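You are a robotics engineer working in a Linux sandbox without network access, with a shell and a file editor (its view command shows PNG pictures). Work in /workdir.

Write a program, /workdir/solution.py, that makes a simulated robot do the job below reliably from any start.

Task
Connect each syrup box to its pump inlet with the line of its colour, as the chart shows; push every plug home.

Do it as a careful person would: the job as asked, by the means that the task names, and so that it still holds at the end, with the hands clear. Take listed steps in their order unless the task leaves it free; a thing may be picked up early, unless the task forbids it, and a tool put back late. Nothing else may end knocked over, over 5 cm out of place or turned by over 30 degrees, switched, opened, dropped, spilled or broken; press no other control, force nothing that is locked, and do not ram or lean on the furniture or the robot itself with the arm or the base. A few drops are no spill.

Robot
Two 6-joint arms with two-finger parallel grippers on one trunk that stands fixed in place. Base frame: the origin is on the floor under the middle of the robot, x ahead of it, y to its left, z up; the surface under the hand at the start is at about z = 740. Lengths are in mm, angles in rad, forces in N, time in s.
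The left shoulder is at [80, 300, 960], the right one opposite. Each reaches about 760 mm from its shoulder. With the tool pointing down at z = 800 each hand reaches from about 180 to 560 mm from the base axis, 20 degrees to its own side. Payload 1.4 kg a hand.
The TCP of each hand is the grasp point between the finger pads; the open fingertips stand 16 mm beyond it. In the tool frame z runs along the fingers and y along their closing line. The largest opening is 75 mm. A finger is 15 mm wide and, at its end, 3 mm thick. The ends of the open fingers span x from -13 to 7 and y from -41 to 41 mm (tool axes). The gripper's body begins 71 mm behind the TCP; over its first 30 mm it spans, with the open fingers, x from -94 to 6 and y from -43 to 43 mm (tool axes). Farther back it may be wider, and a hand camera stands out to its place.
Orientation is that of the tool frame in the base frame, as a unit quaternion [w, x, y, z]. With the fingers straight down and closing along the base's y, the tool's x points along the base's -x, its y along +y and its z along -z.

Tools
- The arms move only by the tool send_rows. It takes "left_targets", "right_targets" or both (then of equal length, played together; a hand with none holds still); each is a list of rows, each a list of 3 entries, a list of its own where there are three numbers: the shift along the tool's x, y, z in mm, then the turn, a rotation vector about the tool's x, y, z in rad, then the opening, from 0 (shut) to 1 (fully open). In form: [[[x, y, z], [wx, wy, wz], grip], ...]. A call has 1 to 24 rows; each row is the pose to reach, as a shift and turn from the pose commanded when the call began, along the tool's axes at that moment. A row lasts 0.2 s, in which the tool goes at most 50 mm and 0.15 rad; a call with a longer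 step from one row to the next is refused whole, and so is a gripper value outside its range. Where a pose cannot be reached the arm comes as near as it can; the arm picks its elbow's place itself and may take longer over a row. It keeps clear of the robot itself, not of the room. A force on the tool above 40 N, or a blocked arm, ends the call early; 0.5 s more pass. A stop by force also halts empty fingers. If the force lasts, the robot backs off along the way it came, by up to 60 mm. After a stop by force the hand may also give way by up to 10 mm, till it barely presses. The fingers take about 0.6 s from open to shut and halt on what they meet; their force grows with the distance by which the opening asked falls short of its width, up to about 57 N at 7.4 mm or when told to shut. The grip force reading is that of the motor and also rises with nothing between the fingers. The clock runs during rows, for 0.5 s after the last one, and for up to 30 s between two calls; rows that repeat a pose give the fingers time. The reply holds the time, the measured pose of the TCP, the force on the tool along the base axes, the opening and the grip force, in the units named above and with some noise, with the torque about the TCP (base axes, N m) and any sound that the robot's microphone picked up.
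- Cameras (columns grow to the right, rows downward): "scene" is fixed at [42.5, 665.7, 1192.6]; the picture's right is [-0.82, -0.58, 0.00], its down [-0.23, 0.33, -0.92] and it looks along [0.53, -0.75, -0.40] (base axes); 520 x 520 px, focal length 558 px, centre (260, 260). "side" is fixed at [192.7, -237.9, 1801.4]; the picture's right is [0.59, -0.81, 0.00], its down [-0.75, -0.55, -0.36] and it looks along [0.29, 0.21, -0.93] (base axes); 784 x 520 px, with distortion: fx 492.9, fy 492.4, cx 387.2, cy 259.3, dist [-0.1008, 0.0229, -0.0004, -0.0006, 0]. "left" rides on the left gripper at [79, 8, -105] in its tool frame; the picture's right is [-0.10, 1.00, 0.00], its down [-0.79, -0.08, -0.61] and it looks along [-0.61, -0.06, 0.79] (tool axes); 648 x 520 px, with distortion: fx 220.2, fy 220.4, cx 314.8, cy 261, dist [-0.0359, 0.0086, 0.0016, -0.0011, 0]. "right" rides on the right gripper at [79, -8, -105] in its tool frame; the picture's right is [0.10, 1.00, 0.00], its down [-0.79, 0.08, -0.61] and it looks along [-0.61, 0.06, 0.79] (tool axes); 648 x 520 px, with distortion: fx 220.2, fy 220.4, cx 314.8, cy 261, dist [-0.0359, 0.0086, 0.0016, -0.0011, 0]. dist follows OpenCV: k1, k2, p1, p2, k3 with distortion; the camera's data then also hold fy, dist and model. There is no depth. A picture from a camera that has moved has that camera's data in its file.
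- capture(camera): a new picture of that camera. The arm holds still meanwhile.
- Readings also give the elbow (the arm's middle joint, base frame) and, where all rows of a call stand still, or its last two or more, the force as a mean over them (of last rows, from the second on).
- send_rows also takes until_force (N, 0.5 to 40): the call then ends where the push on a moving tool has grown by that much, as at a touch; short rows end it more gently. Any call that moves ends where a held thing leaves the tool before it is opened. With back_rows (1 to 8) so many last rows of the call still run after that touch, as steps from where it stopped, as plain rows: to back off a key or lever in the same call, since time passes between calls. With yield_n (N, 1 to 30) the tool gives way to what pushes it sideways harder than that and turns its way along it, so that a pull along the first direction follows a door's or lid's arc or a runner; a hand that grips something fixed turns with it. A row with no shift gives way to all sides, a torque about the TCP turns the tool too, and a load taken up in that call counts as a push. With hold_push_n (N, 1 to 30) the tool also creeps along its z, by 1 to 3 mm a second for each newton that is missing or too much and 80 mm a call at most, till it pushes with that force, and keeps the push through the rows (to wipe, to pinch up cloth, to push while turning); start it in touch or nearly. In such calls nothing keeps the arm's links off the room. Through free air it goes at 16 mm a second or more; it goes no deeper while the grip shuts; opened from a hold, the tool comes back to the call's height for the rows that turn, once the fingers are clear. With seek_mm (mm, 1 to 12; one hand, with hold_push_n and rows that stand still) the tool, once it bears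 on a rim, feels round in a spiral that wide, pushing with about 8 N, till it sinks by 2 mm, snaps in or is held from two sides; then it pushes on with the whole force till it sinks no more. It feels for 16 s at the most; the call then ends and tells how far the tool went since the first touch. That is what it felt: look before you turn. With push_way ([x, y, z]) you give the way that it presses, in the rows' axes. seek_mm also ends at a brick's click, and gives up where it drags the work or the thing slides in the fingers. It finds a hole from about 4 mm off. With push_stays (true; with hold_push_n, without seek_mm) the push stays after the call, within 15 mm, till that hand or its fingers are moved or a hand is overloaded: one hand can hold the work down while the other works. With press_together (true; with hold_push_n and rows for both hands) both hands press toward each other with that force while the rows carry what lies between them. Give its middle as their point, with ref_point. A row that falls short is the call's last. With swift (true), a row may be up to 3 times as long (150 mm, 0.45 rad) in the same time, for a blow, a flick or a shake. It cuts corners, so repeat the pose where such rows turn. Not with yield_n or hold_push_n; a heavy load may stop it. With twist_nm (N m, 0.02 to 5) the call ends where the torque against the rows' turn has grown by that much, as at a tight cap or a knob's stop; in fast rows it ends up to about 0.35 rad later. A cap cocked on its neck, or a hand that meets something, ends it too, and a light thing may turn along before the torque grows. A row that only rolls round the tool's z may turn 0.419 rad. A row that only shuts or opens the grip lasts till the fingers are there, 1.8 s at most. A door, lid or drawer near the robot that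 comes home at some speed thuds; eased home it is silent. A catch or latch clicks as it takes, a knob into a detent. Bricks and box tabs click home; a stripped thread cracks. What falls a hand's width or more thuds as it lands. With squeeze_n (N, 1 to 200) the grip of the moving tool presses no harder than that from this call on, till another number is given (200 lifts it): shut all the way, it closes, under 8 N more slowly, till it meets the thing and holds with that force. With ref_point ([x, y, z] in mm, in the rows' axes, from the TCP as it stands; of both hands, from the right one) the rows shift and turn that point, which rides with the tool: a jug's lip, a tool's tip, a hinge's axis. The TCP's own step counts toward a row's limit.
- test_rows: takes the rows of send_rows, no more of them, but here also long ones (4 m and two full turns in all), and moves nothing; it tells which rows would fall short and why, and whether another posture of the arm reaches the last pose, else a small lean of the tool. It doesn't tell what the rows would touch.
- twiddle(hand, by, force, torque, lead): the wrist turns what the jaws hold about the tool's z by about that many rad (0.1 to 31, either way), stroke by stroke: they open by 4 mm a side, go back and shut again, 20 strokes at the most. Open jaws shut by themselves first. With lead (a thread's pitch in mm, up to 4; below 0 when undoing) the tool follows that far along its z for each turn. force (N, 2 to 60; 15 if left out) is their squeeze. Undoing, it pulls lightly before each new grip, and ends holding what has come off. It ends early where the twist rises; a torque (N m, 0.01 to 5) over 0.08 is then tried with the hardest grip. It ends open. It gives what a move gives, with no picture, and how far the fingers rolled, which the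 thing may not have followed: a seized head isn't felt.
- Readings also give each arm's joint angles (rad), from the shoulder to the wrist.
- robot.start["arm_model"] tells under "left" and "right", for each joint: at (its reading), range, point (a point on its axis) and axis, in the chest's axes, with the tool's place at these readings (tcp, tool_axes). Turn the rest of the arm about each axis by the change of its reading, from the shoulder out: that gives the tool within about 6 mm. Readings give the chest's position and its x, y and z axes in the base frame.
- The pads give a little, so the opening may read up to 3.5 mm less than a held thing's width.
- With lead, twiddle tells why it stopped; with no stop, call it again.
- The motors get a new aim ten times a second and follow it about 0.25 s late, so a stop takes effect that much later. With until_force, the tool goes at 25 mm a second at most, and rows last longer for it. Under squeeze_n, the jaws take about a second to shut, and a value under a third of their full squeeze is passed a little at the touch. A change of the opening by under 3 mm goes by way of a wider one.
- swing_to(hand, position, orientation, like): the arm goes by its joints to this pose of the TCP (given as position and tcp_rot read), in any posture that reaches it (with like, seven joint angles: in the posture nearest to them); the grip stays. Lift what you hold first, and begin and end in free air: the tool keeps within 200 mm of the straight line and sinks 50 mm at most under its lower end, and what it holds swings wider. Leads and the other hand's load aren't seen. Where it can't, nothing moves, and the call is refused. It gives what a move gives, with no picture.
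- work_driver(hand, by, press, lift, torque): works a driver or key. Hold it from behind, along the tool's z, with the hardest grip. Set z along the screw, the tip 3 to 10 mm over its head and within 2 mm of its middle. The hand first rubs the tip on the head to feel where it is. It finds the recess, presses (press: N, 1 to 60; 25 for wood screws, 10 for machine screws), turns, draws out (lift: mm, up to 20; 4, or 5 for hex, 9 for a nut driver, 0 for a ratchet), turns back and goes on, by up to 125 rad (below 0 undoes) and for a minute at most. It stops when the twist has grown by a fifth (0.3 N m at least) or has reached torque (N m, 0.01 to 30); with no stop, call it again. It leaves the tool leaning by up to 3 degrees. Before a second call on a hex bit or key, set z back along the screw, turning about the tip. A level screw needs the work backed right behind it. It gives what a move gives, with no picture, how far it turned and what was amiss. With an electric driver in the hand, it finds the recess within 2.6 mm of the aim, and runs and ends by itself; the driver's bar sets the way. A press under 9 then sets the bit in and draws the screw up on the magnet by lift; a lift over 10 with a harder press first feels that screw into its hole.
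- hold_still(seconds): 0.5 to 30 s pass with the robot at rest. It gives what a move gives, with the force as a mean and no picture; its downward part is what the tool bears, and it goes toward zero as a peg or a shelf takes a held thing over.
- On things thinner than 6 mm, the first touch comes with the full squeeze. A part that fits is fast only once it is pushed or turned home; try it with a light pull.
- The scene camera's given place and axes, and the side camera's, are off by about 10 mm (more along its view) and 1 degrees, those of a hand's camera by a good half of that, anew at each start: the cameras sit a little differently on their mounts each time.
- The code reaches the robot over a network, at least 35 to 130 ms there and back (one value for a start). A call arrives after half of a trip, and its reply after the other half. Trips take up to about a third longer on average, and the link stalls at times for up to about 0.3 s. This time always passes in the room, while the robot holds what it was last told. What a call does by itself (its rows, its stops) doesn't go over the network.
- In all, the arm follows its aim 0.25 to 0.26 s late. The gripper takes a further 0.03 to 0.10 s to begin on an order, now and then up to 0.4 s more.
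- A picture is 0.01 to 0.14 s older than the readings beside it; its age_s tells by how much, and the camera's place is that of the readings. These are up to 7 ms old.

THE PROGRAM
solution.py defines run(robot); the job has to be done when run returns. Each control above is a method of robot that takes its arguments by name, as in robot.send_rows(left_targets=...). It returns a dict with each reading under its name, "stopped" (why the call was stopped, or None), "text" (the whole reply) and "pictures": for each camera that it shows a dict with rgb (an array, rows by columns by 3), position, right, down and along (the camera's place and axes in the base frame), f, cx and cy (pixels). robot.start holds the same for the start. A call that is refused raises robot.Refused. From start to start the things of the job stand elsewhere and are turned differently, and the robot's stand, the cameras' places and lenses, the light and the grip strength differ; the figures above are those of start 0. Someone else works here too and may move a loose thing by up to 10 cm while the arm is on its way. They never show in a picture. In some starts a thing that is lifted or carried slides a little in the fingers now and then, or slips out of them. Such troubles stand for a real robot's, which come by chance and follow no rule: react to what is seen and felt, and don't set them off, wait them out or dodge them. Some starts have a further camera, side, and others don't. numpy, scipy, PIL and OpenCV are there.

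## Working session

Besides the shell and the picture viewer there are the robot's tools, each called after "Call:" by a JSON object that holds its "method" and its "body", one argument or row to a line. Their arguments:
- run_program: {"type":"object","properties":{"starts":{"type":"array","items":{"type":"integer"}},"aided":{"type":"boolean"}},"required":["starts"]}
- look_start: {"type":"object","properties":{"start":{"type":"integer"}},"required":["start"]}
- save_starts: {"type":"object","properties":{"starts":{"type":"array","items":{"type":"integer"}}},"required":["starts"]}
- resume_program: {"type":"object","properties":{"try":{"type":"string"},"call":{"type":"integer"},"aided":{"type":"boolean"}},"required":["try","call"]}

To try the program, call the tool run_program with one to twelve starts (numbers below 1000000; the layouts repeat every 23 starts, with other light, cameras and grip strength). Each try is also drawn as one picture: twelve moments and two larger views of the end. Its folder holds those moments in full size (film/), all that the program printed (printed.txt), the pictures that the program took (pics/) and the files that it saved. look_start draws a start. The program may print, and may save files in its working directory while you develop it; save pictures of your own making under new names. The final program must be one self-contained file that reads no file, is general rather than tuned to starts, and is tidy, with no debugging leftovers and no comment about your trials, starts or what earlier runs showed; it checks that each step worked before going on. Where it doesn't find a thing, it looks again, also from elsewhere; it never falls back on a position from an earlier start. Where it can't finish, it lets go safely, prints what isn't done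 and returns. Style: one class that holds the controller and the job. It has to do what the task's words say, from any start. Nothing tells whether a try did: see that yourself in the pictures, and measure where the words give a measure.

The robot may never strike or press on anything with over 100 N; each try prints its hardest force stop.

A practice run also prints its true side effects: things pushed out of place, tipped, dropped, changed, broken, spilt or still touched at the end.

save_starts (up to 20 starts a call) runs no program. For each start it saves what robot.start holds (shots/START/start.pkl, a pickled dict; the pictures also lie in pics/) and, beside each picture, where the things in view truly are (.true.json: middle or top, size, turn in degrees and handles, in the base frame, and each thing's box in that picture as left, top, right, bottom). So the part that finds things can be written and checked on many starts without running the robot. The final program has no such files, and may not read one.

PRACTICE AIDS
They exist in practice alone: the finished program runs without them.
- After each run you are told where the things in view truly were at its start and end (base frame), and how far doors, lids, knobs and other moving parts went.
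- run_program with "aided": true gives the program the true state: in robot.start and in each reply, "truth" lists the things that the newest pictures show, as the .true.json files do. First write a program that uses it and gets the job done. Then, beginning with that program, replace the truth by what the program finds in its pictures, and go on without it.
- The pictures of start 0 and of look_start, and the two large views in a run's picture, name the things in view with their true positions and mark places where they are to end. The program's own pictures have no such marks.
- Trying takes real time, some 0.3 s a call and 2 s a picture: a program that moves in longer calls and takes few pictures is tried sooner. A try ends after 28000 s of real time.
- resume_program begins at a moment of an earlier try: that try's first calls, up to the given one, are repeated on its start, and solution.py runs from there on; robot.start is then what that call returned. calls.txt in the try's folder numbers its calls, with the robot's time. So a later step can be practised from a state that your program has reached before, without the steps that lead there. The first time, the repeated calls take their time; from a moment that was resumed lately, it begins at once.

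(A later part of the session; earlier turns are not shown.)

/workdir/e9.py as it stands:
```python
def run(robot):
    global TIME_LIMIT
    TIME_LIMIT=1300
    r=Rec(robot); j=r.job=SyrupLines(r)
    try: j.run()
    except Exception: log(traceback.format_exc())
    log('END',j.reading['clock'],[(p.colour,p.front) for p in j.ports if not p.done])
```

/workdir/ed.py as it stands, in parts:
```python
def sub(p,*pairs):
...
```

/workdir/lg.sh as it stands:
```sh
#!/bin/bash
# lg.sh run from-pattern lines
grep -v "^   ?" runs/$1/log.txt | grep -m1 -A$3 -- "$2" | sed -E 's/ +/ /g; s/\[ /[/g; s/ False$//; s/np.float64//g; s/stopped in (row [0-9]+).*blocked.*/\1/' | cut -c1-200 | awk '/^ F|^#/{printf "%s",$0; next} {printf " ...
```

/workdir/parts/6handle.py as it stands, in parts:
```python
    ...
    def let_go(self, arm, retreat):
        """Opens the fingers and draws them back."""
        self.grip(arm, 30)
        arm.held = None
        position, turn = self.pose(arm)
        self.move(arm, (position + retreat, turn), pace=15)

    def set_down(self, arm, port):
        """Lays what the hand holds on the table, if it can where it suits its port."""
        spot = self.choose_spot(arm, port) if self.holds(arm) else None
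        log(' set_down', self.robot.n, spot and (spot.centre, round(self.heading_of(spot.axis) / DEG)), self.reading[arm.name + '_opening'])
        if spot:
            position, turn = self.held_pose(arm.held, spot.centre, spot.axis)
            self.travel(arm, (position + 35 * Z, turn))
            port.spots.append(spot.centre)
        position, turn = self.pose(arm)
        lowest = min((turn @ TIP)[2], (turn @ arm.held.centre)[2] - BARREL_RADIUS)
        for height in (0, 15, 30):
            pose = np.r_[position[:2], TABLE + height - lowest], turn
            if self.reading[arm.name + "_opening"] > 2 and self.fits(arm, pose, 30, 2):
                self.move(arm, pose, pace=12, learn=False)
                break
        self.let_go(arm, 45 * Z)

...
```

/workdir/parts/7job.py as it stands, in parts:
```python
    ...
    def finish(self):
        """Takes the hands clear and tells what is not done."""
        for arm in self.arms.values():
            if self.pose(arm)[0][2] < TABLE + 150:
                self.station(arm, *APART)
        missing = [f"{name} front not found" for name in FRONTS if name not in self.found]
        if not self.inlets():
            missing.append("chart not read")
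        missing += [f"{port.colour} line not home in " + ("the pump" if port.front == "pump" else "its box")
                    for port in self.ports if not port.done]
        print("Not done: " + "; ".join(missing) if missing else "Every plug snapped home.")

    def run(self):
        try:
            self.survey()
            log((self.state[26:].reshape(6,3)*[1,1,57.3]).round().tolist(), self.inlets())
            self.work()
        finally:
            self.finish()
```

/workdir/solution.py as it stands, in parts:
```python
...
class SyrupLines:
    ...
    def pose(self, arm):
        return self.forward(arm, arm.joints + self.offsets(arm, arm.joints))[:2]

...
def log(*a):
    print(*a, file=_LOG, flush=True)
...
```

```bash
cd /workdir && cat > /tmp/p.py <<'EOF'
from ed import sub
sub('6handle.py',
"""            port.spots.append(spot.centre)
        position, turn = self.pose(arm)
""",
'''            port.spots.append(spot.centre)
        self.lower(arm)

    def lower(self, arm):
        """Lays what the hand holds straight down."""
        position, turn = self.pose(arm)
''')
sub('7job.py',
'''        """Takes the hands clear and tells what is not done."""
        for arm in self.arms.values():
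''',
'''        """Lets go, takes the hands clear and tells what is not done."""
        for arm in self.arms.values():
            if arm.held:
                self.lower(arm)
            elif arm.opening == 0:
                self.let_go(arm, 45 * Z)
''',
('        missing += [f"{port.colour} line','        print('),
'''        missing += [f"{port.colour} line not home in the {port.front} socket"
                    for port in self.ports if not port.done]
''',
'''        finally:
            self.finish()
''',
'''        except (self.robot.Refused, ValueError, LookupError, cv2.error) as error:
            log(traceback.format_exc())
            print(f"Stopped early: {error}")
        self.finish()
''')
EOF
python3 /tmp/p.py; sed -i 's/^S=types.ModuleType(.S.); /import traceback\nS=types.ModuleType("S"); S.traceback=traceback; /' replay.py; python3 t_mock.py 2>&1 | tail -5 | cut -c1-200
cat > final.py <<'EOF'
import glob,re
src=''.join(open(f).read() for f in sorted(glob.glob('/workdir/parts/*.py')))
out=[l for l in src.split('\n') if not re.search(r'(^\s*|: )log\(',l)]
text='\n'.join(out).rstrip()+'\n\n\ndef run(robot):\n    SyrupLines(robot).run()\n'
assert not re.search(r'(?<![.\w])(log|G|H)\(|robot\.n\b|traceback',text)
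compile(text,'solution.py','exec')
open('/workdir/tmp/final_solution.py','w').write(text)
print(len(text.split('\n')),'lines; long:',[(i+1,len(l)) for i,l in enumerate(text.split('\n')) if len(l)>100])
EOF
python3 final.py; ./mk.sh e9.py; rm -rf tmp/parts020; cp -r parts tmp/parts020
```

```text
 set_down 65 (array([442.63, 280.  , 749.  ]), 76) 16.5
T 0.3424086570739746
HANDLE 71 165.5999999999998 yellow yellow push_home
  at 0.0 [-2.    0.02  0.  ]
[np.True_, np.True_][np.True_, np.True_][np.True_, np.True_][np.True_, np.True_][np.True_, np.True_]Not done: red line not home in the red socket; red line not home in the pump socket; yellow line not
1650 lines; long: [(335, 101), (643, 101), (645, 101), (888, 101), (1036, 102), (1096, 102), (1109, 102), (1442, 102), (1551, 101), (1566, 103), (1570, 102)]
```

Call:
{"method": "run_program", "body": {
  "starts": [87,110,57,69,68,51,60,72,73,59,63,58]
}}

```text
start 87: the program ran to its end; ended at 817 s after 564 calls; force stops 0; side effects: none; picture: runs/020_start87/film.png
truly, at the start (base frame, mm): red line middle [376.0, -122.0, 746.0]; red plug middle [357.0, 178.0, 750.0], turned -3.0 degrees; red plug middle [395.0, -423.0, 749.0], turned -178.0 degrees; yellow line middle [453.0, -104.0, 744.0]; yellow plug middle [460.0, 198.0, 749.0], turned -1.0 degrees; yellow plug middle [443.0, -406.0, 749.0], turned 178.0 degrees; blue line middle [286.0, -64.0, 744.0]; blue plug middle [293.0, 238.0, 749.0], turned 6.0 degrees; blue plug middle [280.0, -366.0, 749.0], turned 1.0 degrees; orange line middle [415.0, 49.0, 744.0]; orange plug middle [429.0, 351.0, 749.0], turned -4.0 degrees; orange plug middle [438.0, -249.0, 749.0], turned -165.0 degrees; green line middle [360.0, -26.0,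 745.0]; green plug middle [387.0, 274.0, 749.0], turned 173.0 degrees; green plug middle [341.0, -326.0, 749.0], turned -5.0 degrees; tonic syrup box middle [570.0, -185.0, 807.0], turned -90.0 degrees
truly, at the end (base frame, mm): red line middle [410.0, 98.0, 782.0]; red plug middle [482.0, 339.0, 785.0], turned -87.0 degrees; red plug middle [483.0, 12.0, 785.0], turned -92.0 degrees; yellow line middle [364.0, 31.0, 760.0]; yellow plug middle [483.0, 210.0, 785.0], turned 88.0 degrees; yellow plug middle [483.0, -34.0, 785.0], turned 111.0 degrees; blue line middle [375.0, -54.0, 776.0]; blue plug middle [483.0, 104.0, 785.0], turned -88.0 degrees; blue plug middle [483.0, -185.0, 785.0], turned -92.0 degrees; orange line middle [363.0, -102.0, 758.0]; orange plug middle [483.0, 58.0, 785.0], turned -47.0 degrees; orange plug middle [483.0, -310.0, 785.0], turned 89.0 degrees; green line middle [407.0, -188.0, 781.0]; green plug middle [483.0, -79.0, 785.0], turned 90.0 degrees; green plug middle [475.0, -442.0, 785.0], turned -104.0 degrees; mango syrup box middle [571.0, -310.0, 807.0], turned -90.0 degrees
Every plug snapped home.

start 110: the program ran to its end; ended at 643 s after 427 calls; force stops 0; side effects: none; picture: runs/020_start110/film.png
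truly, at the start (base frame, mm): red line middle [376.0, -122.0, 746.0]; red plug middle [357.0, 178.0, 750.0], turned -3.0 degrees; red plug middle [395.0, -423.0, 749.0], turned -178.0 degrees; yellow line middle [453.0, -104.0, 744.0]; yellow plug middle [460.0, 198.0, 749.0], turned -1.0 degrees; yellow plug middle [443.0, -406.0, 749.0], turned 178.0 degrees; blue line middle [286.0, -64.0, 744.0]; blue plug middle [293.0, 238.0, 749.0], turned 6.0 degrees; blue plug middle [280.0, -366.0, 749.0], turned 1.0 degrees; orange line middle [415.0, 49.0, 744.0]; orange plug middle [429.0, 351.0, 749.0], turned -4.0 degrees; orange plug middle [438.0, -249.0, 749.0], turned -165.0 degrees; green line middle [360.0, -26.0, 745.0]; green plug middle [387.0, 274.0, 749.0], turned 173.0 degrees; green plug middle [341.0, -326.0, 749.0], turned -5.0 degrees; tonic syrup box middle [570.0, -185.0, 807.0], turned -90.0 degrees
truly, at the end (base frame, mm): red line middle [411.0, 98.0, 779.0]; red plug middle [481.0, 339.0, 785.0], turned -86.0 degrees; red plug middle [483.0, 12.0, 785.0], turned -91.0 degrees; yellow line middle [368.0, 23.0, 759.0]; yellow plug middle [482.0, 210.0, 785.0], turned -53.0 degrees; yellow plug middle [483.0, -34.0, 785.0], turned 108.0 degrees; blue line middle [366.0, -88.0, 765.0]; blue plug middle [483.0, 104.0, 785.0], turned 83.0 degrees; blue plug middle [483.0, -185.0, 785.0], turned 90.0 degrees; orange line middle [363.0, -109.0, 756.0]; orange plug middle [483.0, 58.0, 785.0], turned 86.0 degrees; orange plug middle [483.0, -310.0, 785.0], turned 89.0 degrees; green line middle [413.0, -187.0, 779.0]; green plug middle [483.0, -79.0, 785.0], turned 90.0 degrees; green plug middle [475.0, -442.0, 785.0], turned -103.0 degrees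; mango syrup box middle [571.0, -310.0, 807.0], turned -90.0 degrees
Every plug snapped home.

start 57: the program ran to its end; ended at 635 s after 435 calls; force stops 0; side effects: none; picture: runs/020_start57/film.png
truly, at the start (base frame, mm): red line middle [367.0, -65.0, 744.0]; red plug middle [368.0, 237.0, 749.0], turned 179.0 degrees; red plug middle [368.0, -367.0, 749.0], turned 1.0 degrees; yellow line middle [425.0, -110.0, 744.0]; yellow plug middle [420.0, 193.0, 749.0], turned 1.0 degrees; yellow plug middle [429.0, -411.0, 749.0], turned -180.0 degrees; blue line middle [271.0, -15.0, 744.0]; blue plug middle [271.0, 287.0, 749.0], turned 8.0 degrees; blue plug middle [272.0, -317.0, 749.0], turned 3.0 degrees; orange line middle [398.0, 24.0, 744.0]; orange plug middle [389.0, 326.0, 749.0], turned 2.0 degrees; orange plug middle [404.0, -278.0, 749.0], turned -179.0 degrees; green line middle [312.0, -4.0, 744.0]; green plug middle [310.0, 298.0, 749.0], turned 180.0 degrees; green plug middle [314.0, -306.0, 749.0], turned 1.0 degrees; tonic syrup box middle [570.0, -185.0, 807.0], turned -90.0 degrees
truly, at the end (base frame, mm): red line middle [381.0, 107.0, 767.0]; red plug middle [478.0, 337.0, 785.0], turned -76.0 degrees; red plug middle [483.0, 12.0, 785.0], turned 90.0 degrees; yellow line middle [359.0, 35.0, 759.0]; yellow plug middle [483.0, 209.0, 785.0], turned 86.0 degrees; yellow plug middle [483.0, -34.0, 785.0], turned -102.0 degrees; blue line middle [339.0, -46.0, 759.0]; blue plug middle [483.0, 104.0, 785.0], turned 65.0 degrees; blue plug middle [483.0, -185.0, 785.0], turned -91.0 degrees; orange line middle [373.0, -92.0, 761.0]; orange plug middle [483.0, 58.0, 785.0], turned -89.0 degrees;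 orange plug middle [483.0, -310.0, 785.0], turned -90.0 degrees; green line middle [372.0, -216.0, 766.0]; green plug middle [483.0, -79.0, 785.0], turned 84.0 degrees; green plug middle [483.0, -435.0, 785.0], turned 91.0 degrees; mango syrup box middle [571.0, -310.0, 807.0], turned -90.0 degrees
Every plug snapped home.

start 69: the program ran to its end; ended at 746 s after 464 calls; force stops 0; side effects: none; picture: runs/020_start69/film.png
truly, at the start (base frame, mm): red line middle [415.0, -178.0, 744.0]; red plug middle [417.0, 124.0, 749.0], turned 179.0 degrees; red plug middle [415.0, -480.0, 749.0], turned 0.0 degrees; yellow line middle [448.0, -157.0, 747.0]; yellow plug middle [480.0, 135.0, 749.0], turned -13.0 degrees; yellow plug middle [472.0, -451.0, 749.0], turned -180.0 degrees; blue line middle [329.0, -71.0, 744.0]; blue plug middle [328.0, 231.0, 749.0], turned 8.0 degrees; blue plug middle [330.0, -373.0, 749.0], turned 3.0 degrees; orange line middle [494.0, -58.0, 744.0]; orange plug middle [497.0, 243.0, 749.0], turned 2.0 degrees; orange plug middle [463.0, -357.0, 749.0], turned -26.0 degrees; green line middle [480.0, -22.0, 745.0]; green plug middle [445.0, 275.0, 749.0], turned -1.0 degrees; green plug middle [512.0, -319.0, 749.0], turned -174.0 degrees; lemon syrup box middle [620.0, 160.0, 807.0], turned -90.0 degrees
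truly, at the end (base frame, mm): red line middle [429.0, 73.0, 758.0]; red plug middle [533.0, 290.0, 785.0], turned -83.0 degrees; red plug middle [533.0, -38.0, 785.0], turned 93.0 degrees; yellow line middle [436.0, -3.0, 769.0]; yellow plug middle [525.0, 182.0, 785.0], turned 80.0 degrees; yellow plug middle [533.0, -84.0, 785.0], turned -91.0 degrees; blue line middle [414.0, -139.0, 763.0]; blue plug middle [533.0, 54.0, 785.0], turned -89.0 degrees; blue plug middle [532.0, -235.0, 785.0], turned -79.0 degrees; orange line middle [424.0, -204.0, 758.0]; orange plug middle [533.0, 8.0, 785.0], turned 90.0 degrees; orange plug middle [533.0, -360.0, 785.0], turned -91.0 degrees; green line middle [457.0, -246.0, 772.0]; green plug middle [533.0, -130.0, 785.0], turned -95.0 degrees; green plug middle [533.0, -485.0, 785.0], turned -90.0 degrees; cola syrup box middle [621.0, 290.0, 807.0], turned -90.0 degrees
Every plug snapped home.

start 68: the program ran to its end; ended at 631 s after 435 calls; force stops 2, the hardest at 42 N; side effects: none; picture: runs/020_start68/film.png
truly, at the start (base frame, mm): red line middle [367.0, 85.0, 744.0]; red plug middle [368.0, 387.0, 749.0], turned 179.0 degrees; red plug middle [368.0, -217.0, 749.0], turned 1.0 degrees; yellow line middle [455.0, 106.0, 744.0]; yellow plug middle [447.0, 409.0, 749.0], turned 2.0 degrees; yellow plug middle [461.0, -195.0, 749.0], turned -179.0 degrees; blue line middle [293.0, 120.0, 744.0]; blue plug middle [291.0, 422.0, 749.0], turned 8.0 degrees; blue plug middle [295.0, -182.0, 749.0], turned 3.0 degrees; orange line middle [406.0, 89.0, 744.0]; orange plug middle [404.0, 391.0, 749.0], turned 1.0 degrees; orange plug middle [406.0, -213.0, 749.0], turned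 180.0 degrees; green line middle [332.0, 208.0, 744.0]; green plug middle [341.0, 510.0, 749.0], turned 178.0 degrees; green plug middle [323.0, -93.0, 749.0], turned -1.0 degrees; ginger syrup box middle [567.0, -295.0, 807.0], turned -91.0 degrees
truly, at the end (base frame, mm): red line middle [386.0, 264.0, 765.0]; red plug middle [482.0, 491.0, 785.0], turned -89.0 degrees; red plug middle [483.0, 162.0, 785.0], turned 90.0 degrees; yellow line middle [361.0, 202.0, 762.0]; yellow plug middle [483.0, 360.0, 785.0], turned 91.0 degrees; yellow plug middle [483.0, 116.0, 785.0], turned 93.0 degrees; blue line middle [339.0, 99.0, 759.0]; blue plug middle [483.0, 254.0, 785.0], turned -26.0 degrees; blue plug middle [483.0, -35.0, 785.0], turned -94.0 degrees; orange line middle [370.0, 47.0, 759.0]; orange plug middle [483.0, 209.0, 785.0], turned 89.0 degrees; orange plug middle [483.0, -160.0, 785.0], turned -91.0 degrees; green line middle [381.0, -64.0, 769.0]; green plug middle [483.0, 71.0, 785.0], turned 89.0 degrees; green plug middle [481.0, -295.0, 784.0], turned 86.0 degrees; ginger syrup box middle [571.0, -295.0, 807.0], turned -90.0 degrees
Every plug snapped home.

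start 51: the program ran to its end; ended at 667 s after 445 calls; force stops 0; side effects: none; picture: runs/020_start51/film.png
truly, at the start (base frame, mm): red line middle [395.0, -163.0, 744.0]; red plug middle [366.0, 138.0, 749.0], turned -175.0 degrees; red plug middle [426.0, -463.0, 749.0], turned 6.0 degrees; yellow line middle [443.0, -70.0, 744.0]; yellow plug middle [438.0, 232.0, 749.0], turned 1.0 degrees; yellow plug middle [446.0, -372.0, 749.0], turned -180.0 degrees; blue line middle [283.0, -40.0, 744.0]; blue plug middle [280.0, 262.0, 749.0], turned 8.0 degrees; blue plug middle [287.0, -342.0, 749.0], turned 3.0 degrees; orange line middle [408.0, 7.0, 744.0]; orange plug middle [399.0, 309.0, 749.0], turned 2.0 degrees; orange plug middle [413.0, -295.0, 749.0], turned -179.0 degrees; green line middle [333.0, 9.0, 744.0]; green plug middle [331.0, 311.0, 749.0], turned -180.0 degrees; green plug middle [337.0, -293.0, 749.0], turned 1.0 degrees; tonic syrup box middle [570.0, -185.0, 807.0], turned -90.0 degrees
truly, at the end (base frame, mm): red line middle [412.0, 143.0, 775.0]; red plug middle [480.0, 341.0, 785.0], turned -91.0 degrees; red plug middle [483.0, 12.0, 785.0], turned 91.0 degrees; yellow line middle [365.0, 29.0, 757.0]; yellow plug middle [483.0, 210.0, 784.0], turned 71.0 degrees; yellow plug middle [483.0, -34.0, 785.0], turned 111.0 degrees; blue line middle [340.0, -50.0, 758.0]; blue plug middle [483.0, 104.0, 785.0], turned -87.0 degrees; blue plug middle [483.0, -185.0, 785.0], turned -92.0 degrees; orange line middle [363.0, -103.0, 757.0]; orange plug middle [483.0, 58.0, 785.0], turned 89.0 degrees; orange plug middle [483.0, -310.0, 785.0], turned 89.0 degrees; green line middle [351.0, -247.0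, 760.0]; green plug middle [483.0, -80.0, 785.0], turned 88.0 degrees; green plug middle [483.0, -435.0, 785.0], turned -90.0 degrees; mango syrup box middle [571.0, -310.0, 807.0], turned -90.0 degrees
Every plug snapped home.

start 60: the program ran to its end; ended at 949 s after 615 calls; force stops 0; side effects: none; picture: runs/020_start60/film.png
truly, at the start (base frame, mm): red line middle [443.0, -119.0, 746.0]; red plug middle [430.0, 177.0, 749.0], turned -166.0 degrees; red plug middle [416.0, -415.0, 749.0], turned 179.0 degrees; yellow line middle [503.0, -130.0, 744.0]; yellow plug middle [501.0, 173.0, 749.0], turned 1.0 degrees; yellow plug middle [503.0, -432.0, 749.0], turned 180.0 degrees; blue line middle [340.0, -96.0, 744.0]; blue plug middle [343.0, 206.0, 749.0], turned 7.0 degrees; blue plug middle [337.0, -398.0, 749.0], turned 2.0 degrees; orange line middle [471.0, 2.0, 750.0]; orange plug middle [393.0, 282.0, 749.0], turned 9.0 degrees; orange plug middle [447.0, -281.0, 749.0], turned 157.0 degrees; green line middle [474.0, -23.0, 747.0]; green plug middle [452.0, 267.0, 749.0], turned -164.0 degrees; green plug middle [379.0, -294.0, 749.0], turned -32.0 degrees; cola syrup box middle [620.0, 285.0, 807.0], turned -90.0 degrees
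truly, at the end (base frame, mm): red line middle [403.0, 118.0, 757.0]; red plug middle [533.0, 285.0, 785.0], turned 90.0 degrees; red plug middle [533.0, -38.0, 785.0], turned -91.0 degrees; yellow line middle [466.0, -41.0, 754.0]; yellow plug middle [533.0, 160.0, 785.0], turned 86.0 degrees; yellow plug middle [533.0, -84.0, 785.0], turned 89.0 degrees; blue line middle [413.0, -145.0, 766.0]; blue plug middle [533.0, 54.0, 785.0], turned 86.0 degrees; blue plug middle [533.0, -235.0, 785.0], turned -91.0 degrees; orange line middle [408.0, -155.0, 761.0]; orange plug middle [533.0, 8.0, 785.0], turned -90.0 degrees; orange plug middle [533.0, -360.0, 785.0], turned -89.0 degrees; green line middle [412.0, -279.0, 761.0]; green plug middle [533.0, -130.0, 785.0], turned -90.0 degrees; green plug middle [531.0, -490.0, 785.0], turned 88.0 degrees; cola syrup box middle [621.0, 285.0, 807.0], turned -90.0 degrees
Every plug snapped home.

start 72: the program ran to its end; ended at 731 s after 477 calls; force stops 1, the hardest at 40 N; side effects: none; picture: runs/020_start72/film.png
truly, at the start (base frame, mm): red line middle [420.0, -184.0, 744.0]; red plug middle [411.0, 118.0, 749.0], turned -178.0 degrees; red plug middle [432.0, -485.0, 749.0], turned 3.0 degrees; yellow line middle [500.0, -112.0, 744.0]; yellow plug middle [497.0, 190.0, 749.0], turned 1.0 degrees; yellow plug middle [502.0, -414.0, 749.0], turned 180.0 degrees; blue line middle [363.0, -218.0, 744.0]; blue plug middle [356.0, 84.0, 749.0], turned -179.0 degrees; blue plug middle [377.0, -520.0, 749.0], turned 4.0 degrees; orange line middle [450.0, -88.0, 744.0]; orange plug middle [451.0, 214.0, 749.0], turned 0.0 degrees; orange plug middle [447.0, -390.0, 749.0],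 turned 179.0 degrees; green line middle [414.0, -59.0, 746.0]; green plug middle [397.0, 236.0, 749.0], turned 178.0 degrees; green plug middle [527.0, -329.0, 749.0], turned 29.0 degrees; cola syrup box middle [576.0, 297.0, 807.0], turned -85.0 degrees
truly, at the end (base frame, mm): red line middle [411.0, 70.0, 761.0]; red plug middle [508.0, 288.0, 785.0], turned 97.0 degrees; red plug middle [533.0, -38.0, 785.0], turned 90.0 degrees; yellow line middle [474.0, -18.0, 758.0]; yellow plug middle [533.0, 160.0, 785.0], turned -92.0 degrees; yellow plug middle [533.0, -84.0, 785.0], turned 92.0 degrees; blue line middle [412.0, -140.0, 762.0]; blue plug middle [533.0, 54.0, 785.0], turned 84.0 degrees; blue plug middle [532.0, -235.0, 785.0], turned -84.0 degrees; orange line middle [414.0, -191.0, 756.0]; orange plug middle [533.0, 8.0, 785.0], turned -88.0 degrees; orange plug middle [533.0, -361.0, 785.0], turned 92.0 degrees; green line middle [455.0, -244.0, 773.0]; green plug middle [533.0, -130.0, 785.0], turned -90.0 degrees; green plug middle [525.0, -488.0, 785.0], turned 81.0 degrees; cola syrup box middle [596.0, 298.0, 807.0], turned -84.0 degrees
Every plug snapped home.

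start 73: the program ran to its end; ended at 642 s after 420 calls; force stops 0; side effects: none; picture: runs/020_start73/film.png
truly, at the start (base frame, mm): red line middle [375.0, -137.0, 744.0]; red plug middle [369.0, 165.0, 749.0], turned -179.0 degrees; red plug middle [383.0, -439.0, 749.0], turned 2.0 degrees; yellow line middle [443.0, -114.0, 744.0]; yellow plug middle [433.0, 189.0, 749.0], turned 2.0 degrees; yellow plug middle [452.0, -415.0, 749.0], turned -179.0 degrees; blue line middle [278.0, -60.0, 744.0]; blue plug middle [286.0, 242.0, 749.0], turned 6.0 degrees; blue plug middle [271.0, -362.0, 749.0], turned 1.0 degrees; orange line middle [404.0, -25.0, 744.0]; orange plug middle [403.0, 278.0, 749.0], turned 1.0 degrees; orange plug middle [403.0, -326.0, 749.0], turned 179.0 degrees; green line middle [346.0, -55.0, 744.0]; green plug middle [348.0, 248.0, 749.0], turned 179.0 degrees; green plug middle [344.0, -356.0, 749.0], turned 0.0 degrees; cola syrup box middle [541.0, 353.0, 807.0], turned -81.0 degrees
truly, at the end (base frame, mm): red line middle [362.0, 129.0, 760.0]; red plug middle [475.0, 341.0, 785.0], turned 96.0 degrees; red plug middle [483.0, 12.0, 785.0], turned 91.0 degrees; yellow line middle [349.0, 49.0, 761.0]; yellow plug middle [474.0, 213.0, 784.0], turned 78.0 degrees; yellow plug middle [483.0, -34.0, 785.0], turned 104.0 degrees; blue line middle [339.0, -47.0, 759.0]; blue plug middle [483.0, 104.0, 785.0], turned -87.0 degrees; blue plug middle [483.0, -185.0, 785.0], turned -91.0 degrees; orange line middle [379.0, -85.0, 760.0]; orange plug middle [483.0, 59.0, 785.0], turned -87.0 degrees; orange plug middle [483.0, -310.0, 785.0], turned -90.0 degrees; green line middle [351.0, -253.0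, 759.0]; green plug middle [483.0, -80.0, 785.0], turned -87.0 degrees; green plug middle [483.0, -435.0, 785.0], turned -91.0 degrees; cola syrup box middle [562.0, 354.0, 807.0], turned -81.0 degrees
Every plug snapped home.

start 59: the program ran to its end; ended at 578 s after 402 calls; force stops 0; side effects: none; picture: runs/020_start59/film.png
truly, at the start (base frame, mm): red line middle [367.0, -65.0, 744.0]; red plug middle [368.0, 237.0, 749.0], turned 179.0 degrees; red plug middle [368.0, -367.0, 749.0], turned 1.0 degrees; yellow line middle [460.0, -113.0, 744.0]; yellow plug middle [457.0, 190.0, 749.0], turned 1.0 degrees; yellow plug middle [461.0, -414.0, 749.0], turned 180.0 degrees; blue line middle [295.0, -65.0, 744.0]; blue plug middle [295.0, 237.0, 749.0], turned 6.0 degrees; blue plug middle [295.0, -367.0, 749.0], turned 2.0 degrees; orange line middle [427.0, 29.0, 744.0]; orange plug middle [452.0, 330.0, 749.0], turned -5.0 degrees; orange plug middle [399.0, -271.0, 749.0], turned 174.0 degrees; green line middle [326.0, 33.0, 744.0]; green plug middle [327.0, 336.0, 749.0], turned 179.0 degrees; green plug middle [327.0, -268.0, 749.0], turned 1.0 degrees; tonic syrup box middle [570.0, -185.0, 807.0], turned -90.0 degrees
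truly, at the end (base frame, mm): red line middle [383.0, 109.0, 769.0]; red plug middle [482.0, 335.0, 785.0], turned -89.0 degrees; red plug middle [483.0, 12.0, 785.0], turned 91.0 degrees; yellow line middle [358.0, 86.0, 756.0]; yellow plug middle [483.0, 210.0, 785.0], turned 89.0 degrees; yellow plug middle [483.0, -34.0, 785.0], turned 91.0 degrees; blue line middle [340.0, -48.0, 759.0]; blue plug middle [483.0, 104.0, 785.0], turned -88.0 degrees; blue plug middle [483.0, -185.0, 785.0], turned -90.0 degrees; orange line middle [368.0, -95.0, 759.0]; orange plug middle [483.0, 58.0, 785.0], turned 87.0 degrees; orange plug middle [483.0, -310.0, 785.0], turned 91.0 degrees; green line middle [369.0, -218.0, 765.0]; green plug middle [483.0, -80.0, 785.0], turned 89.0 degrees; green plug middle [483.0, -435.0, 785.0], turned -90.0 degrees; mango syrup box middle [571.0, -310.0, 807.0], turned -90.0 degrees
Every plug snapped home.

start 63: the program ran to its end; ended at 608 s after 407 calls; force stops 0; side effects: none; picture: runs/020_start63/film.png
truly, at the start (base frame, mm): red line middle [417.0, 35.0, 744.0]; red plug middle [419.0, 337.0, 749.0], turned 179.0 degrees; red plug middle [418.0, -267.0, 749.0], turned 1.0 degrees; yellow line middle [488.0, 40.0, 744.0]; yellow plug middle [487.0, 342.0, 749.0], turned 1.0 degrees; yellow plug middle [487.0, -262.0, 749.0], turned 179.0 degrees; blue line middle [329.0, 4.0, 744.0]; blue plug middle [321.0, 306.0, 749.0], turned 9.0 degrees; blue plug middle [338.0, -298.0, 749.0], turned 4.0 degrees; orange line middle [456.0, 123.0, 744.0]; orange plug middle [443.0, 425.0, 749.0], turned 3.0 degrees; orange plug middle [465.0, -179.0, 749.0], turned -178.0 degrees; green line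 middle [373.0, 112.0, 744.0]; green plug middle [356.0, 414.0, 749.0], turned -177.0 degrees; green plug middle [390.0, -189.0, 749.0], turned 4.0 degrees; syrup pump unit middle [620.0, 112.0, 800.0], turned -90.0 degrees
truly, at the end (base frame, mm): red line middle [422.0, 221.0, 760.0]; red plug middle [531.0, 433.0, 785.0], turned -32.0 degrees; red plug middle [533.0, 112.0, 785.0], turned -90.0 degrees; yellow line middle [416.0, 128.0, 761.0]; yellow plug middle [533.0, 310.0, 785.0], turned 87.0 degrees; yellow plug middle [533.0, 66.0, 785.0], turned 91.0 degrees; blue line middle [391.0, 44.0, 758.0]; blue plug middle [533.0, 204.0, 785.0], turned -88.0 degrees; blue plug middle [533.0, -85.0, 785.0], turned -90.0 degrees; orange line middle [429.0, -2.0, 762.0]; orange plug middle [533.0, 158.0, 785.0], turned -90.0 degrees; orange plug middle [533.0, -210.0, 785.0], turned -91.0 degrees; green line middle [430.0, -106.0, 768.0]; green plug middle [533.0, 20.0, 785.0], turned 88.0 degrees; green plug middle [528.0, -340.0, 785.0], turned 100.0 degrees; ginger syrup box middle [616.0, -348.0, 807.0], turned -95.0 degrees
Every plug snapped home.

start 58: the program ran to its end; ended at 705 s after 475 calls; force stops 0; side effects: none; picture: runs/020_start58/film.png
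truly, at the start (base frame, mm): red line middle [400.0, 6.0, 744.0]; red plug middle [442.0, 304.0, 749.0], turned 172.0 degrees; red plug middle [361.0, -292.0, 749.0], turned -6.0 degrees; yellow line middle [458.0, -188.0, 744.0]; yellow plug middle [454.0, 114.0, 749.0], turned 1.0 degrees; yellow plug middle [461.0, -490.0, 749.0], turned -180.0 degrees; blue line middle [298.0, -193.0, 744.0]; blue plug middle [301.0, 109.0, 749.0], turned 10.0 degrees; blue plug middle [296.0, -495.0, 749.0], turned 3.0 degrees; orange line middle [400.0, -94.0, 745.0]; orange plug middle [384.0, 199.0, 749.0], turned -15.0 degrees; orange plug middle [396.0, -387.0, 749.0], turned 152.0 degrees; green line middle [329.0, -106.0, 744.0]; green plug middle [343.0, 196.0, 749.0], turned 177.0 degrees; green plug middle [315.0, -408.0, 749.0], turned -2.0 degrees; cola syrup box middle [558.0, 293.0, 807.0], turned -87.0 degrees
truly, at the end (base frame, mm): red line middle [374.0, 69.0, 761.0]; red plug middle [481.0, 290.0, 785.0], turned 93.0 degrees; red plug middle [483.0, -38.0, 785.0], turned -91.0 degrees; yellow line middle [335.0, 54.0, 758.0]; yellow plug middle [483.0, 160.0, 785.0], turned -90.0 degrees; yellow plug middle [483.0, -84.0, 785.0], turned 96.0 degrees; blue line middle [355.0, -73.0, 760.0]; blue plug middle [483.0, 54.0, 785.0], turned -85.0 degrees; blue plug middle [483.0, -235.0, 785.0], turned 91.0 degrees; orange line middle [377.0, -139.0, 758.0]; orange plug middle [483.0, 8.0, 785.0], turned -90.0 degrees; orange plug middle [483.0, -360.0, 785.0], turned -90.0 degrees; green line middle [410.0, -242.0, 779.0]; green plug middle [482.0, -130.0, 785.0], turned 91.0 degrees; green plug middle [483.0, -485.0, 785.0], turned -90.0 degrees;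 cola syrup box middle [569.0, 293.0, 807.0], turned -88.0 degrees
Every plug snapped home.
```

```bash
cd /workdir; python3 sm.py '020*' | cut -c1-420
```

```text
== runs/020_start110  blu>P ora>P yel>P red>P gre>P
224 red>B l 1 40 sk-26 o39 0.9 L h16.0 w16.8 |P237 H(0,4,0) H(0,0,-2) . .20! OK ; blu>B
292 yel>B l 1 40 lean-20 0.7 L w16.3 |P303 H(0,-4,-2) .3 .3 .13! OK ; ora>B
369 gre>B l 1 25 relay 3.5 L h10.0 w16.6^ SD377[286,-200,749,-53,16] ;
388 gre>B r 1 40 lean-10 sk13 o35 0.8 L h22.0 w16.4 lag 13 lag 14 |P402 a9,-3 . .19! OK END 642.5 [] ;

== runs/020_start51  blu>P red>P yel>P gre>P ora>P blu>B
241 red>B r 1 25 relay 3.5 L h18.0 w16.2 SD249[390,140,749,49,16] ; ora>B gre>B
332 red>B l 1 40 lean10 sk-26 o39 1.2 L w16.4 |P345 .4 . . . .34! OK ;
376 yel>B l 1 10 lean-20 relay 4.0 L h10.0 w16.4^ SD383[371,360,749,84,16] ;
393 yel>B l 1 40 sk-13 o35 0.4 L w16.5 |P406 H(0,8,0) . .2 .2 . .3 .11! OK END 666.9 [] ;

== runs/020_start57  blu>P gre>P yel>P ora>P red>P blu>B ora>B
274 yel>B l 1 40 lean-20 0.7 L w16.4 |P285 H(0,-3,0) .3 .12! OK ; gre>B
346 red>B l 1 40 0.0 L w16.4 |P357 .2 .2 .2 .3 .2 .2 .2 .31! OK END 634.9 [] ;

== runs/020_start58  yel>P
65 yel>B l 1 10 lean-10 sk-26 o39 relay 4.5 L w16.4 SD72[392,280,749,69,16] ; blu>P gre>P
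149 red>P r 1 40 lean-10 0.3 L w16.7 lag 13 lag 13 |P161 a-11,-5 H(0,0,4) .4 .3 .4 .3 .3 .2 .3 .3 .3 .3 INSERT FAILED 231 SD231[372,-280,749,-64,16] ; ora>P blu>B red>P ora>B gre>B yel>B
441 red>B l 1 40 lean-10 0.3 L w16.5 |P452 . .23! OK END 704.8 [] ;

== runs/020_start59  blu>P ora>P
96 yel>P r 1 40 lean20 0.7 L w16.4 |P111 H(0,-4,0) . . .13! OK ; gre>P red>P blu>B ora>B gre>B yel>B
364 red>B l 1 40 0.0 L w16.5 |P376 . .3 .12! OK END 578.1 [] ;

== runs/020_start60 
29 blu>P r 1 40 0.0 L PICK FAILED ;
37 blu>P r 1 40 2.5 L PICK FAILED ; yel>P yel>B ora>P red>P
184 blu>P l -1 25 relay 4.0 L w16.4 SD191[367,220,749,70,16] ;
201 gre>P l 1 25 relay 3.5 L w16.6 SD209[487,160,749,-2,16] ;
221 gre>P r 1 40 sk26 o39 0.9 L w17.1 |P236 H(0,6,0) . . . .6 . .3 .3 . .2 .3 .2 .3 .2 .3 .3 INSERT FAILED 304 SD304[427,120,749,-23,16] ; red>B
353 blu>P l -1 25 relay 4.0 L h12.0 w16.5^ SD360[366,280,749,84,16] ; blu>P
407 gre>P l 1 25 relay 3.5 L w16.8 SD415[367,160,749,48,16] ; gre>P blu>B
495 ora>B r 1 40 sk26 o39 0.9 L-none(497) PICK FAILED ;
502 ora>B r 1 40 sk26 o39 3.4 L-none(504) PICK FAILED ;
509 gre>B r -1 25 relay 4.0 L w16.5 SD516[407,-340,749,-84,16] ; gre>B
561 ora>B r -1 25 relay 4.0 L h21.0 w16.6 SD568[410,-340,749,-85,16] ;
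578 ora>B r 1 40 sk13 o35 0.4 L w16.8 |P591 .4 .13! OK END 949.0 [] ;

== runs/020_start63  blu>P gre>P yel>P ora>P red>P blu>B red>B yel>B gre>B
354 ora>B r -1 25 relay 4.0 L h10.0 w16.6^ SD361[416,-340,749,-87,16] ;
372 ora>B r 1 40 0.0 L w16.2 |P385 .13! OK END 607.4 [] ;

== runs/020_start68  blu>P
64 yel>P l 1 40 lean20 0.7 L w16.6 |P79 H(0,-4,-2) .3 .15! OK ; gre>P red>P ora>P blu>B
250 yel>B l 1 40 lean-20 0.7 L w16.7 |P262 H(0,-4,0) .15! OK ; red>B ora>B
351 gre>B l 1 25 relay 3.5 L w16.7 SD359[366,-140,749,-58,16] ;
370 gre>B r 1 40 sk13 o35 0.4 L w16.4 |P382 H(0,-3,0) . .4 <F40> <F40> .7 pull5 INSERT FAILED 413 ;
418 gre>B push_home at 0.8541666666666666 [-3.92 2.56 -2.43] END 630.9 [] ;

== runs/020_start69  blu>P yel>P ora>P yel>B red>P blu>B
234 red>B l 1 40 0.0 L h10.0 w16.4^ held back 244 20 INSERT FAILED 244 SD244[413,300,749,42,16] lag 20 held back 246 29 ;
253 gre>P l 1 25 relay 3.5 L w16.7 SD261[452,-40,749,-55,16] ;
276 gre>P r 1 40 lean10 sk26 o39 1.2 L L L h13.0 w16.4^ SD287[432,-120,749,-55,16] ; gre>P red>B
361 ora>B r 1 25 sk26 o39 relay 3.9 L w16.6 SD368[413,-360,749,-84,16] ; ora>B
413 gre>B r 1 10 lean10 relay 3.6 L w16.8 SD420[453,-360,749,-71,16] ;
430 gre>B r 1 40 0.0 L h10.0 w16.1^ lag 16 |P443 a10,-2 .16! OK END 745.9 [] ;

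== runs/020_start72  blu>P yel>P red>P ora>P
167 gre>P l 1 25 relay 3.5 L w16.7 SD175[459,160,749,20,16] ;
186 gre>P r 1 40 0.0 L w16.9 |P201 H(0,4,0) <F40> .9 pull6 INSERT FAILED 224 ;
229 gre>P push_home at 0.8958333333333334 [-2.77 0.5 -1.18] ; blu>B yel>B
311 red>B r 1 25 relay 3.5 L w16.7 SD319[420,140,749,50,16] ; red>B
370 ora>B r 1 40 lean10 0.3 L-none(372) w16.5 |P383 .13! OK ;
404 gre>B r 1 40 lean20 sk13 o35 1.1 L w16.3 lag 16 |P416 H(0,-5,0) .3 .3 .3 .3 .3 .3 .11! OK END 730.8 [] ;

== runs/020_start73  blu>P yel>P red>P
139 gre>P l 1 40 sk-13 o35 0.4 L h17.0 w16.0 |P154 a-3,10 .3 .17! OK ; blu>B ora>P
247 red>B r 1 25 relay 3.5 L w16.3 SD255[365,200,749,64,16] ; ora>B red>B
336 gre>B r 1 40 0.0 L w16.3 |P347 .14! OK TUG 369 yellow [455.63 263.35 748.95] (array([442., 220., 740.]), 'left', 0.0, 0.3) hose -3 0.92 width 4.1 [-89.82 -0. -0. ] ;
386 yel>B l 1 40 sk-26 o39 0.9 L w17.0 |P398 .32! OK END 642.1 [] ;

== runs/020_start87  blu>P ora>P yel>P red>P gre>P yel>B
256 red>B r 1 25 relay 3.5 L w16.9 SD264[346,140,749,51,16] ;
275 red>B l 1 40 sk-26 o39 0.9 L h10.0 w16.7^ |P287 H(0,7,0) H(0,0,-3) .2 .2 .2 .2 .3 .2 .2 .2 .3 .3 INSERT FAILED 348 SD348[405,320,749,45,16] ; blu>B ora>B
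447 gre>B l 1 25 relay 3.5 L h10.0 w15.8^ SD455[366,-120,749,-41,15] ; gre>B
504 red>B r 1 25 relay 3.5 L w16.3 SD512[306,80,749,39,16] ;
522 red>B l 1 40 lean10 0.3 L w16.4 |P535 a-10,-2 .3 .19! OK END 816.8 [] ;
```

```bash
cd /workdir && ./lg.sh 020_start68 "HANDLE 370" 90 | cut -c1-900; ./lg.sh 020_start60 "HANDLE 29" 10 | cut -c1-300;  ./lg.sh 020_start60 "HANDLE 495" 8 | cut -c1-300; ls runs/020_start68 runs/020_start68/film
```

```text
HANDLE 370 548.9 green green ('right', 1, 40) lean0 sk13 o35 direct 0.4
 look_for 372 0.14 [(array([1.46, -6.36, -0.11]), -73, (1.04), (0.21))]
 clasp 376 ('right', 1, 40) lean0 sk13 o35 direct 0.4 -3.0 [-0.95 0.41 3.27] width 16.4
 present 382 True [494.32 -292.28 -0.01] held [-8.23 -0. 16.19] 40.3
 hold 382 [0. 0.6 -3.5] 0.0 0.3
 gap 11 385 True [-10.77 1.88 1.74] [-0.03 -1.59 1.06 1.11 6.98 0.37]
 gap 5 387 True [-6.13 0.25 0.95] [0.15 -1.7 0.18 0.38 8.5 0.57]
 hold 387 [0. 0.3 0.5] 1.0 0.54
 peck 388 [0. 1.6] [4.51 0.48 1.63]
 peck 389 [0. 1.6] [2.23 -0.04 0.09] F 3.0 [0.62 -0.16 1.75] [-3.7, 0.7, -1.0] F 6.5 [1.96 -0.6 2.2 ] [-7.0, -0.3, -0.4] F 10.0 [3.69 -0.69 2.88] [-8.4, 0.3, -4.4]
 peck 394 [0.12 -0.6 ] [2.68 -0.22 0.25] F 3.0 [0.94 -0.47 1.6 ] [-5.2, 1.2, 1.8] F 6.5 [2.98 -0.56 2.14] [-8.8, 0.1, 0.9] F 10.0 [8.18 -0.67 3.08] [-9.5, -0.6, -2.1] F 10.0 [9.51 -0.77 2.94] [-13.2, -0.6, -0.4]
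 hard 399 [-27.2, -1.8, 0.0] [-26.33, -1.5, 0.74] [6.91 -1.55 3.06] [-0.23 -1.27 -0.39] F 18.0 [12.16 -1.1 1.55] [-7.2, -0.9, 4.7]#401 STOPPED stopped in row 6 (right hand): the force on the tool passed its limit at 41 N (the readings are from after the stop); the commanded pose is now the measured one
 hard 403 [0.9, -1.0, 0.5] [-26.33, -1.5, 0.74] [-2.27 -1.02 1.73] [-0.09 1.27 0.23] F 22.0 [9.63 -0.78 1.48] [0.0, -0.1, -0.1]#405 STOPPED stopped in row 6 (right hand): the force on the tool passed its limit at 42 N (the readings are from after the stop); the commanded pose is now the measured one
 hard 407 [-1.5, -0.4, 1.6] [-26.33, -1.5, 0.74] [-2.35 -1.33 2.49] [-0.09 3.09 0.21] F 26.0 [6.83 -1.11 1.03] [-1.0, -0.3, 1.4] F -2.5 [5.9 -0.89 1.37] [5.2, 0.3, -1.4]
 INSERT FAILED 413
HANDLE 418 609.2 green green push_home
 at 0.8541666666666666 [-3.92 2.56 -2.43] F 3.0 [10.09 -0.86 -1.55] [-5.9, 0.0, 0.9] F 6.5 [11.6 -1.51 -0.86] [-6.6, -0.4, -1.1] F 10.0 [14.86 -1.56 0.14] [-10.2, 0.0, -2.2]#426 ~ heard: snap
 hard 426 [-27.7, -1.8, 1.4] [-27.18, -1.32, 1.27] [7.47 -2.45 2.99] [-0.57 -1.19 -0.4 ] F 18.0 [18.07 -0.72 -1.41] [-7.6, -1.4, 5.2] True
END 630.9 []

HANDLE 29 42.5 blue pump ('right', 1, 40) lean0 sk0 o33 direct 0.0
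 look_for 32 0.43 [(array([-7.19, 20.08, 0.37]), 91, (1.25), (0.65))]
 PICK FAILED
HANDLE 37 60.4 blue pump ('right', 1, 40) lean0 sk0 o33 direct 2.5
 look_for 40 0.44 [(array([-7.64, 21.71, 0.25]), 90, (1.26), (0.65))]
 PICK FAILED
HANDLE 45 78.4 yellow pump ('right', 1, 40) lean20 sk0 o33 direct 0.7
 look_for 47 0.12 [(array([1.58, -0.81, -0.57]), -89, (1.36), (0.75))]
 clasp 51 ('right', 1, 40) lean20 sk0 o33 direct 0.7 -3.0 [0.14 2.19 4.68] width 16.5
 present 58 True [558.94 -31.29 0.01] held [-5.56 -0. 17.62] 40.9
 hold 58 [0. 0. -3.] 0.0 0.52

HANDLE 495 763.2 orange orange ('right', 1, 40) lean0 sk26 o39 direct 0.9
 look_for 497 0.34 []
 PICK FAILED
HANDLE 502 775.1 orange orange ('right', 1, 40) lean0 sk26 o39 direct 3.4
 look_for 504 0.32 []
 PICK FAILED
HANDLE 509 787.0 green green ('right', -1, 25) lean0 sk0 o33 relay 4.0
 look_for 511 0.14 [(array([-0.07, -0.83, -0.26]), -139, (1.29), (0.83))]
 clasp 515 ('right', -1, 25) lean0 sk0 o33 relay 4.0 -3.0 [1.07 0.15 2.19] width 16.5
runs/020_start68:
calls.pkl
calls.txt
film
film.png
log.txt
pics
printed.txt
solution.py

runs/020_start68/film:
00_0s.png
01_25s.png
02_60s.png
03_82s.png
04_107s.png
05_154s.png
06_193s.png
07_269s.png
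08_334s.png
09_420s.png
10_582s.png
11_631s.png
```

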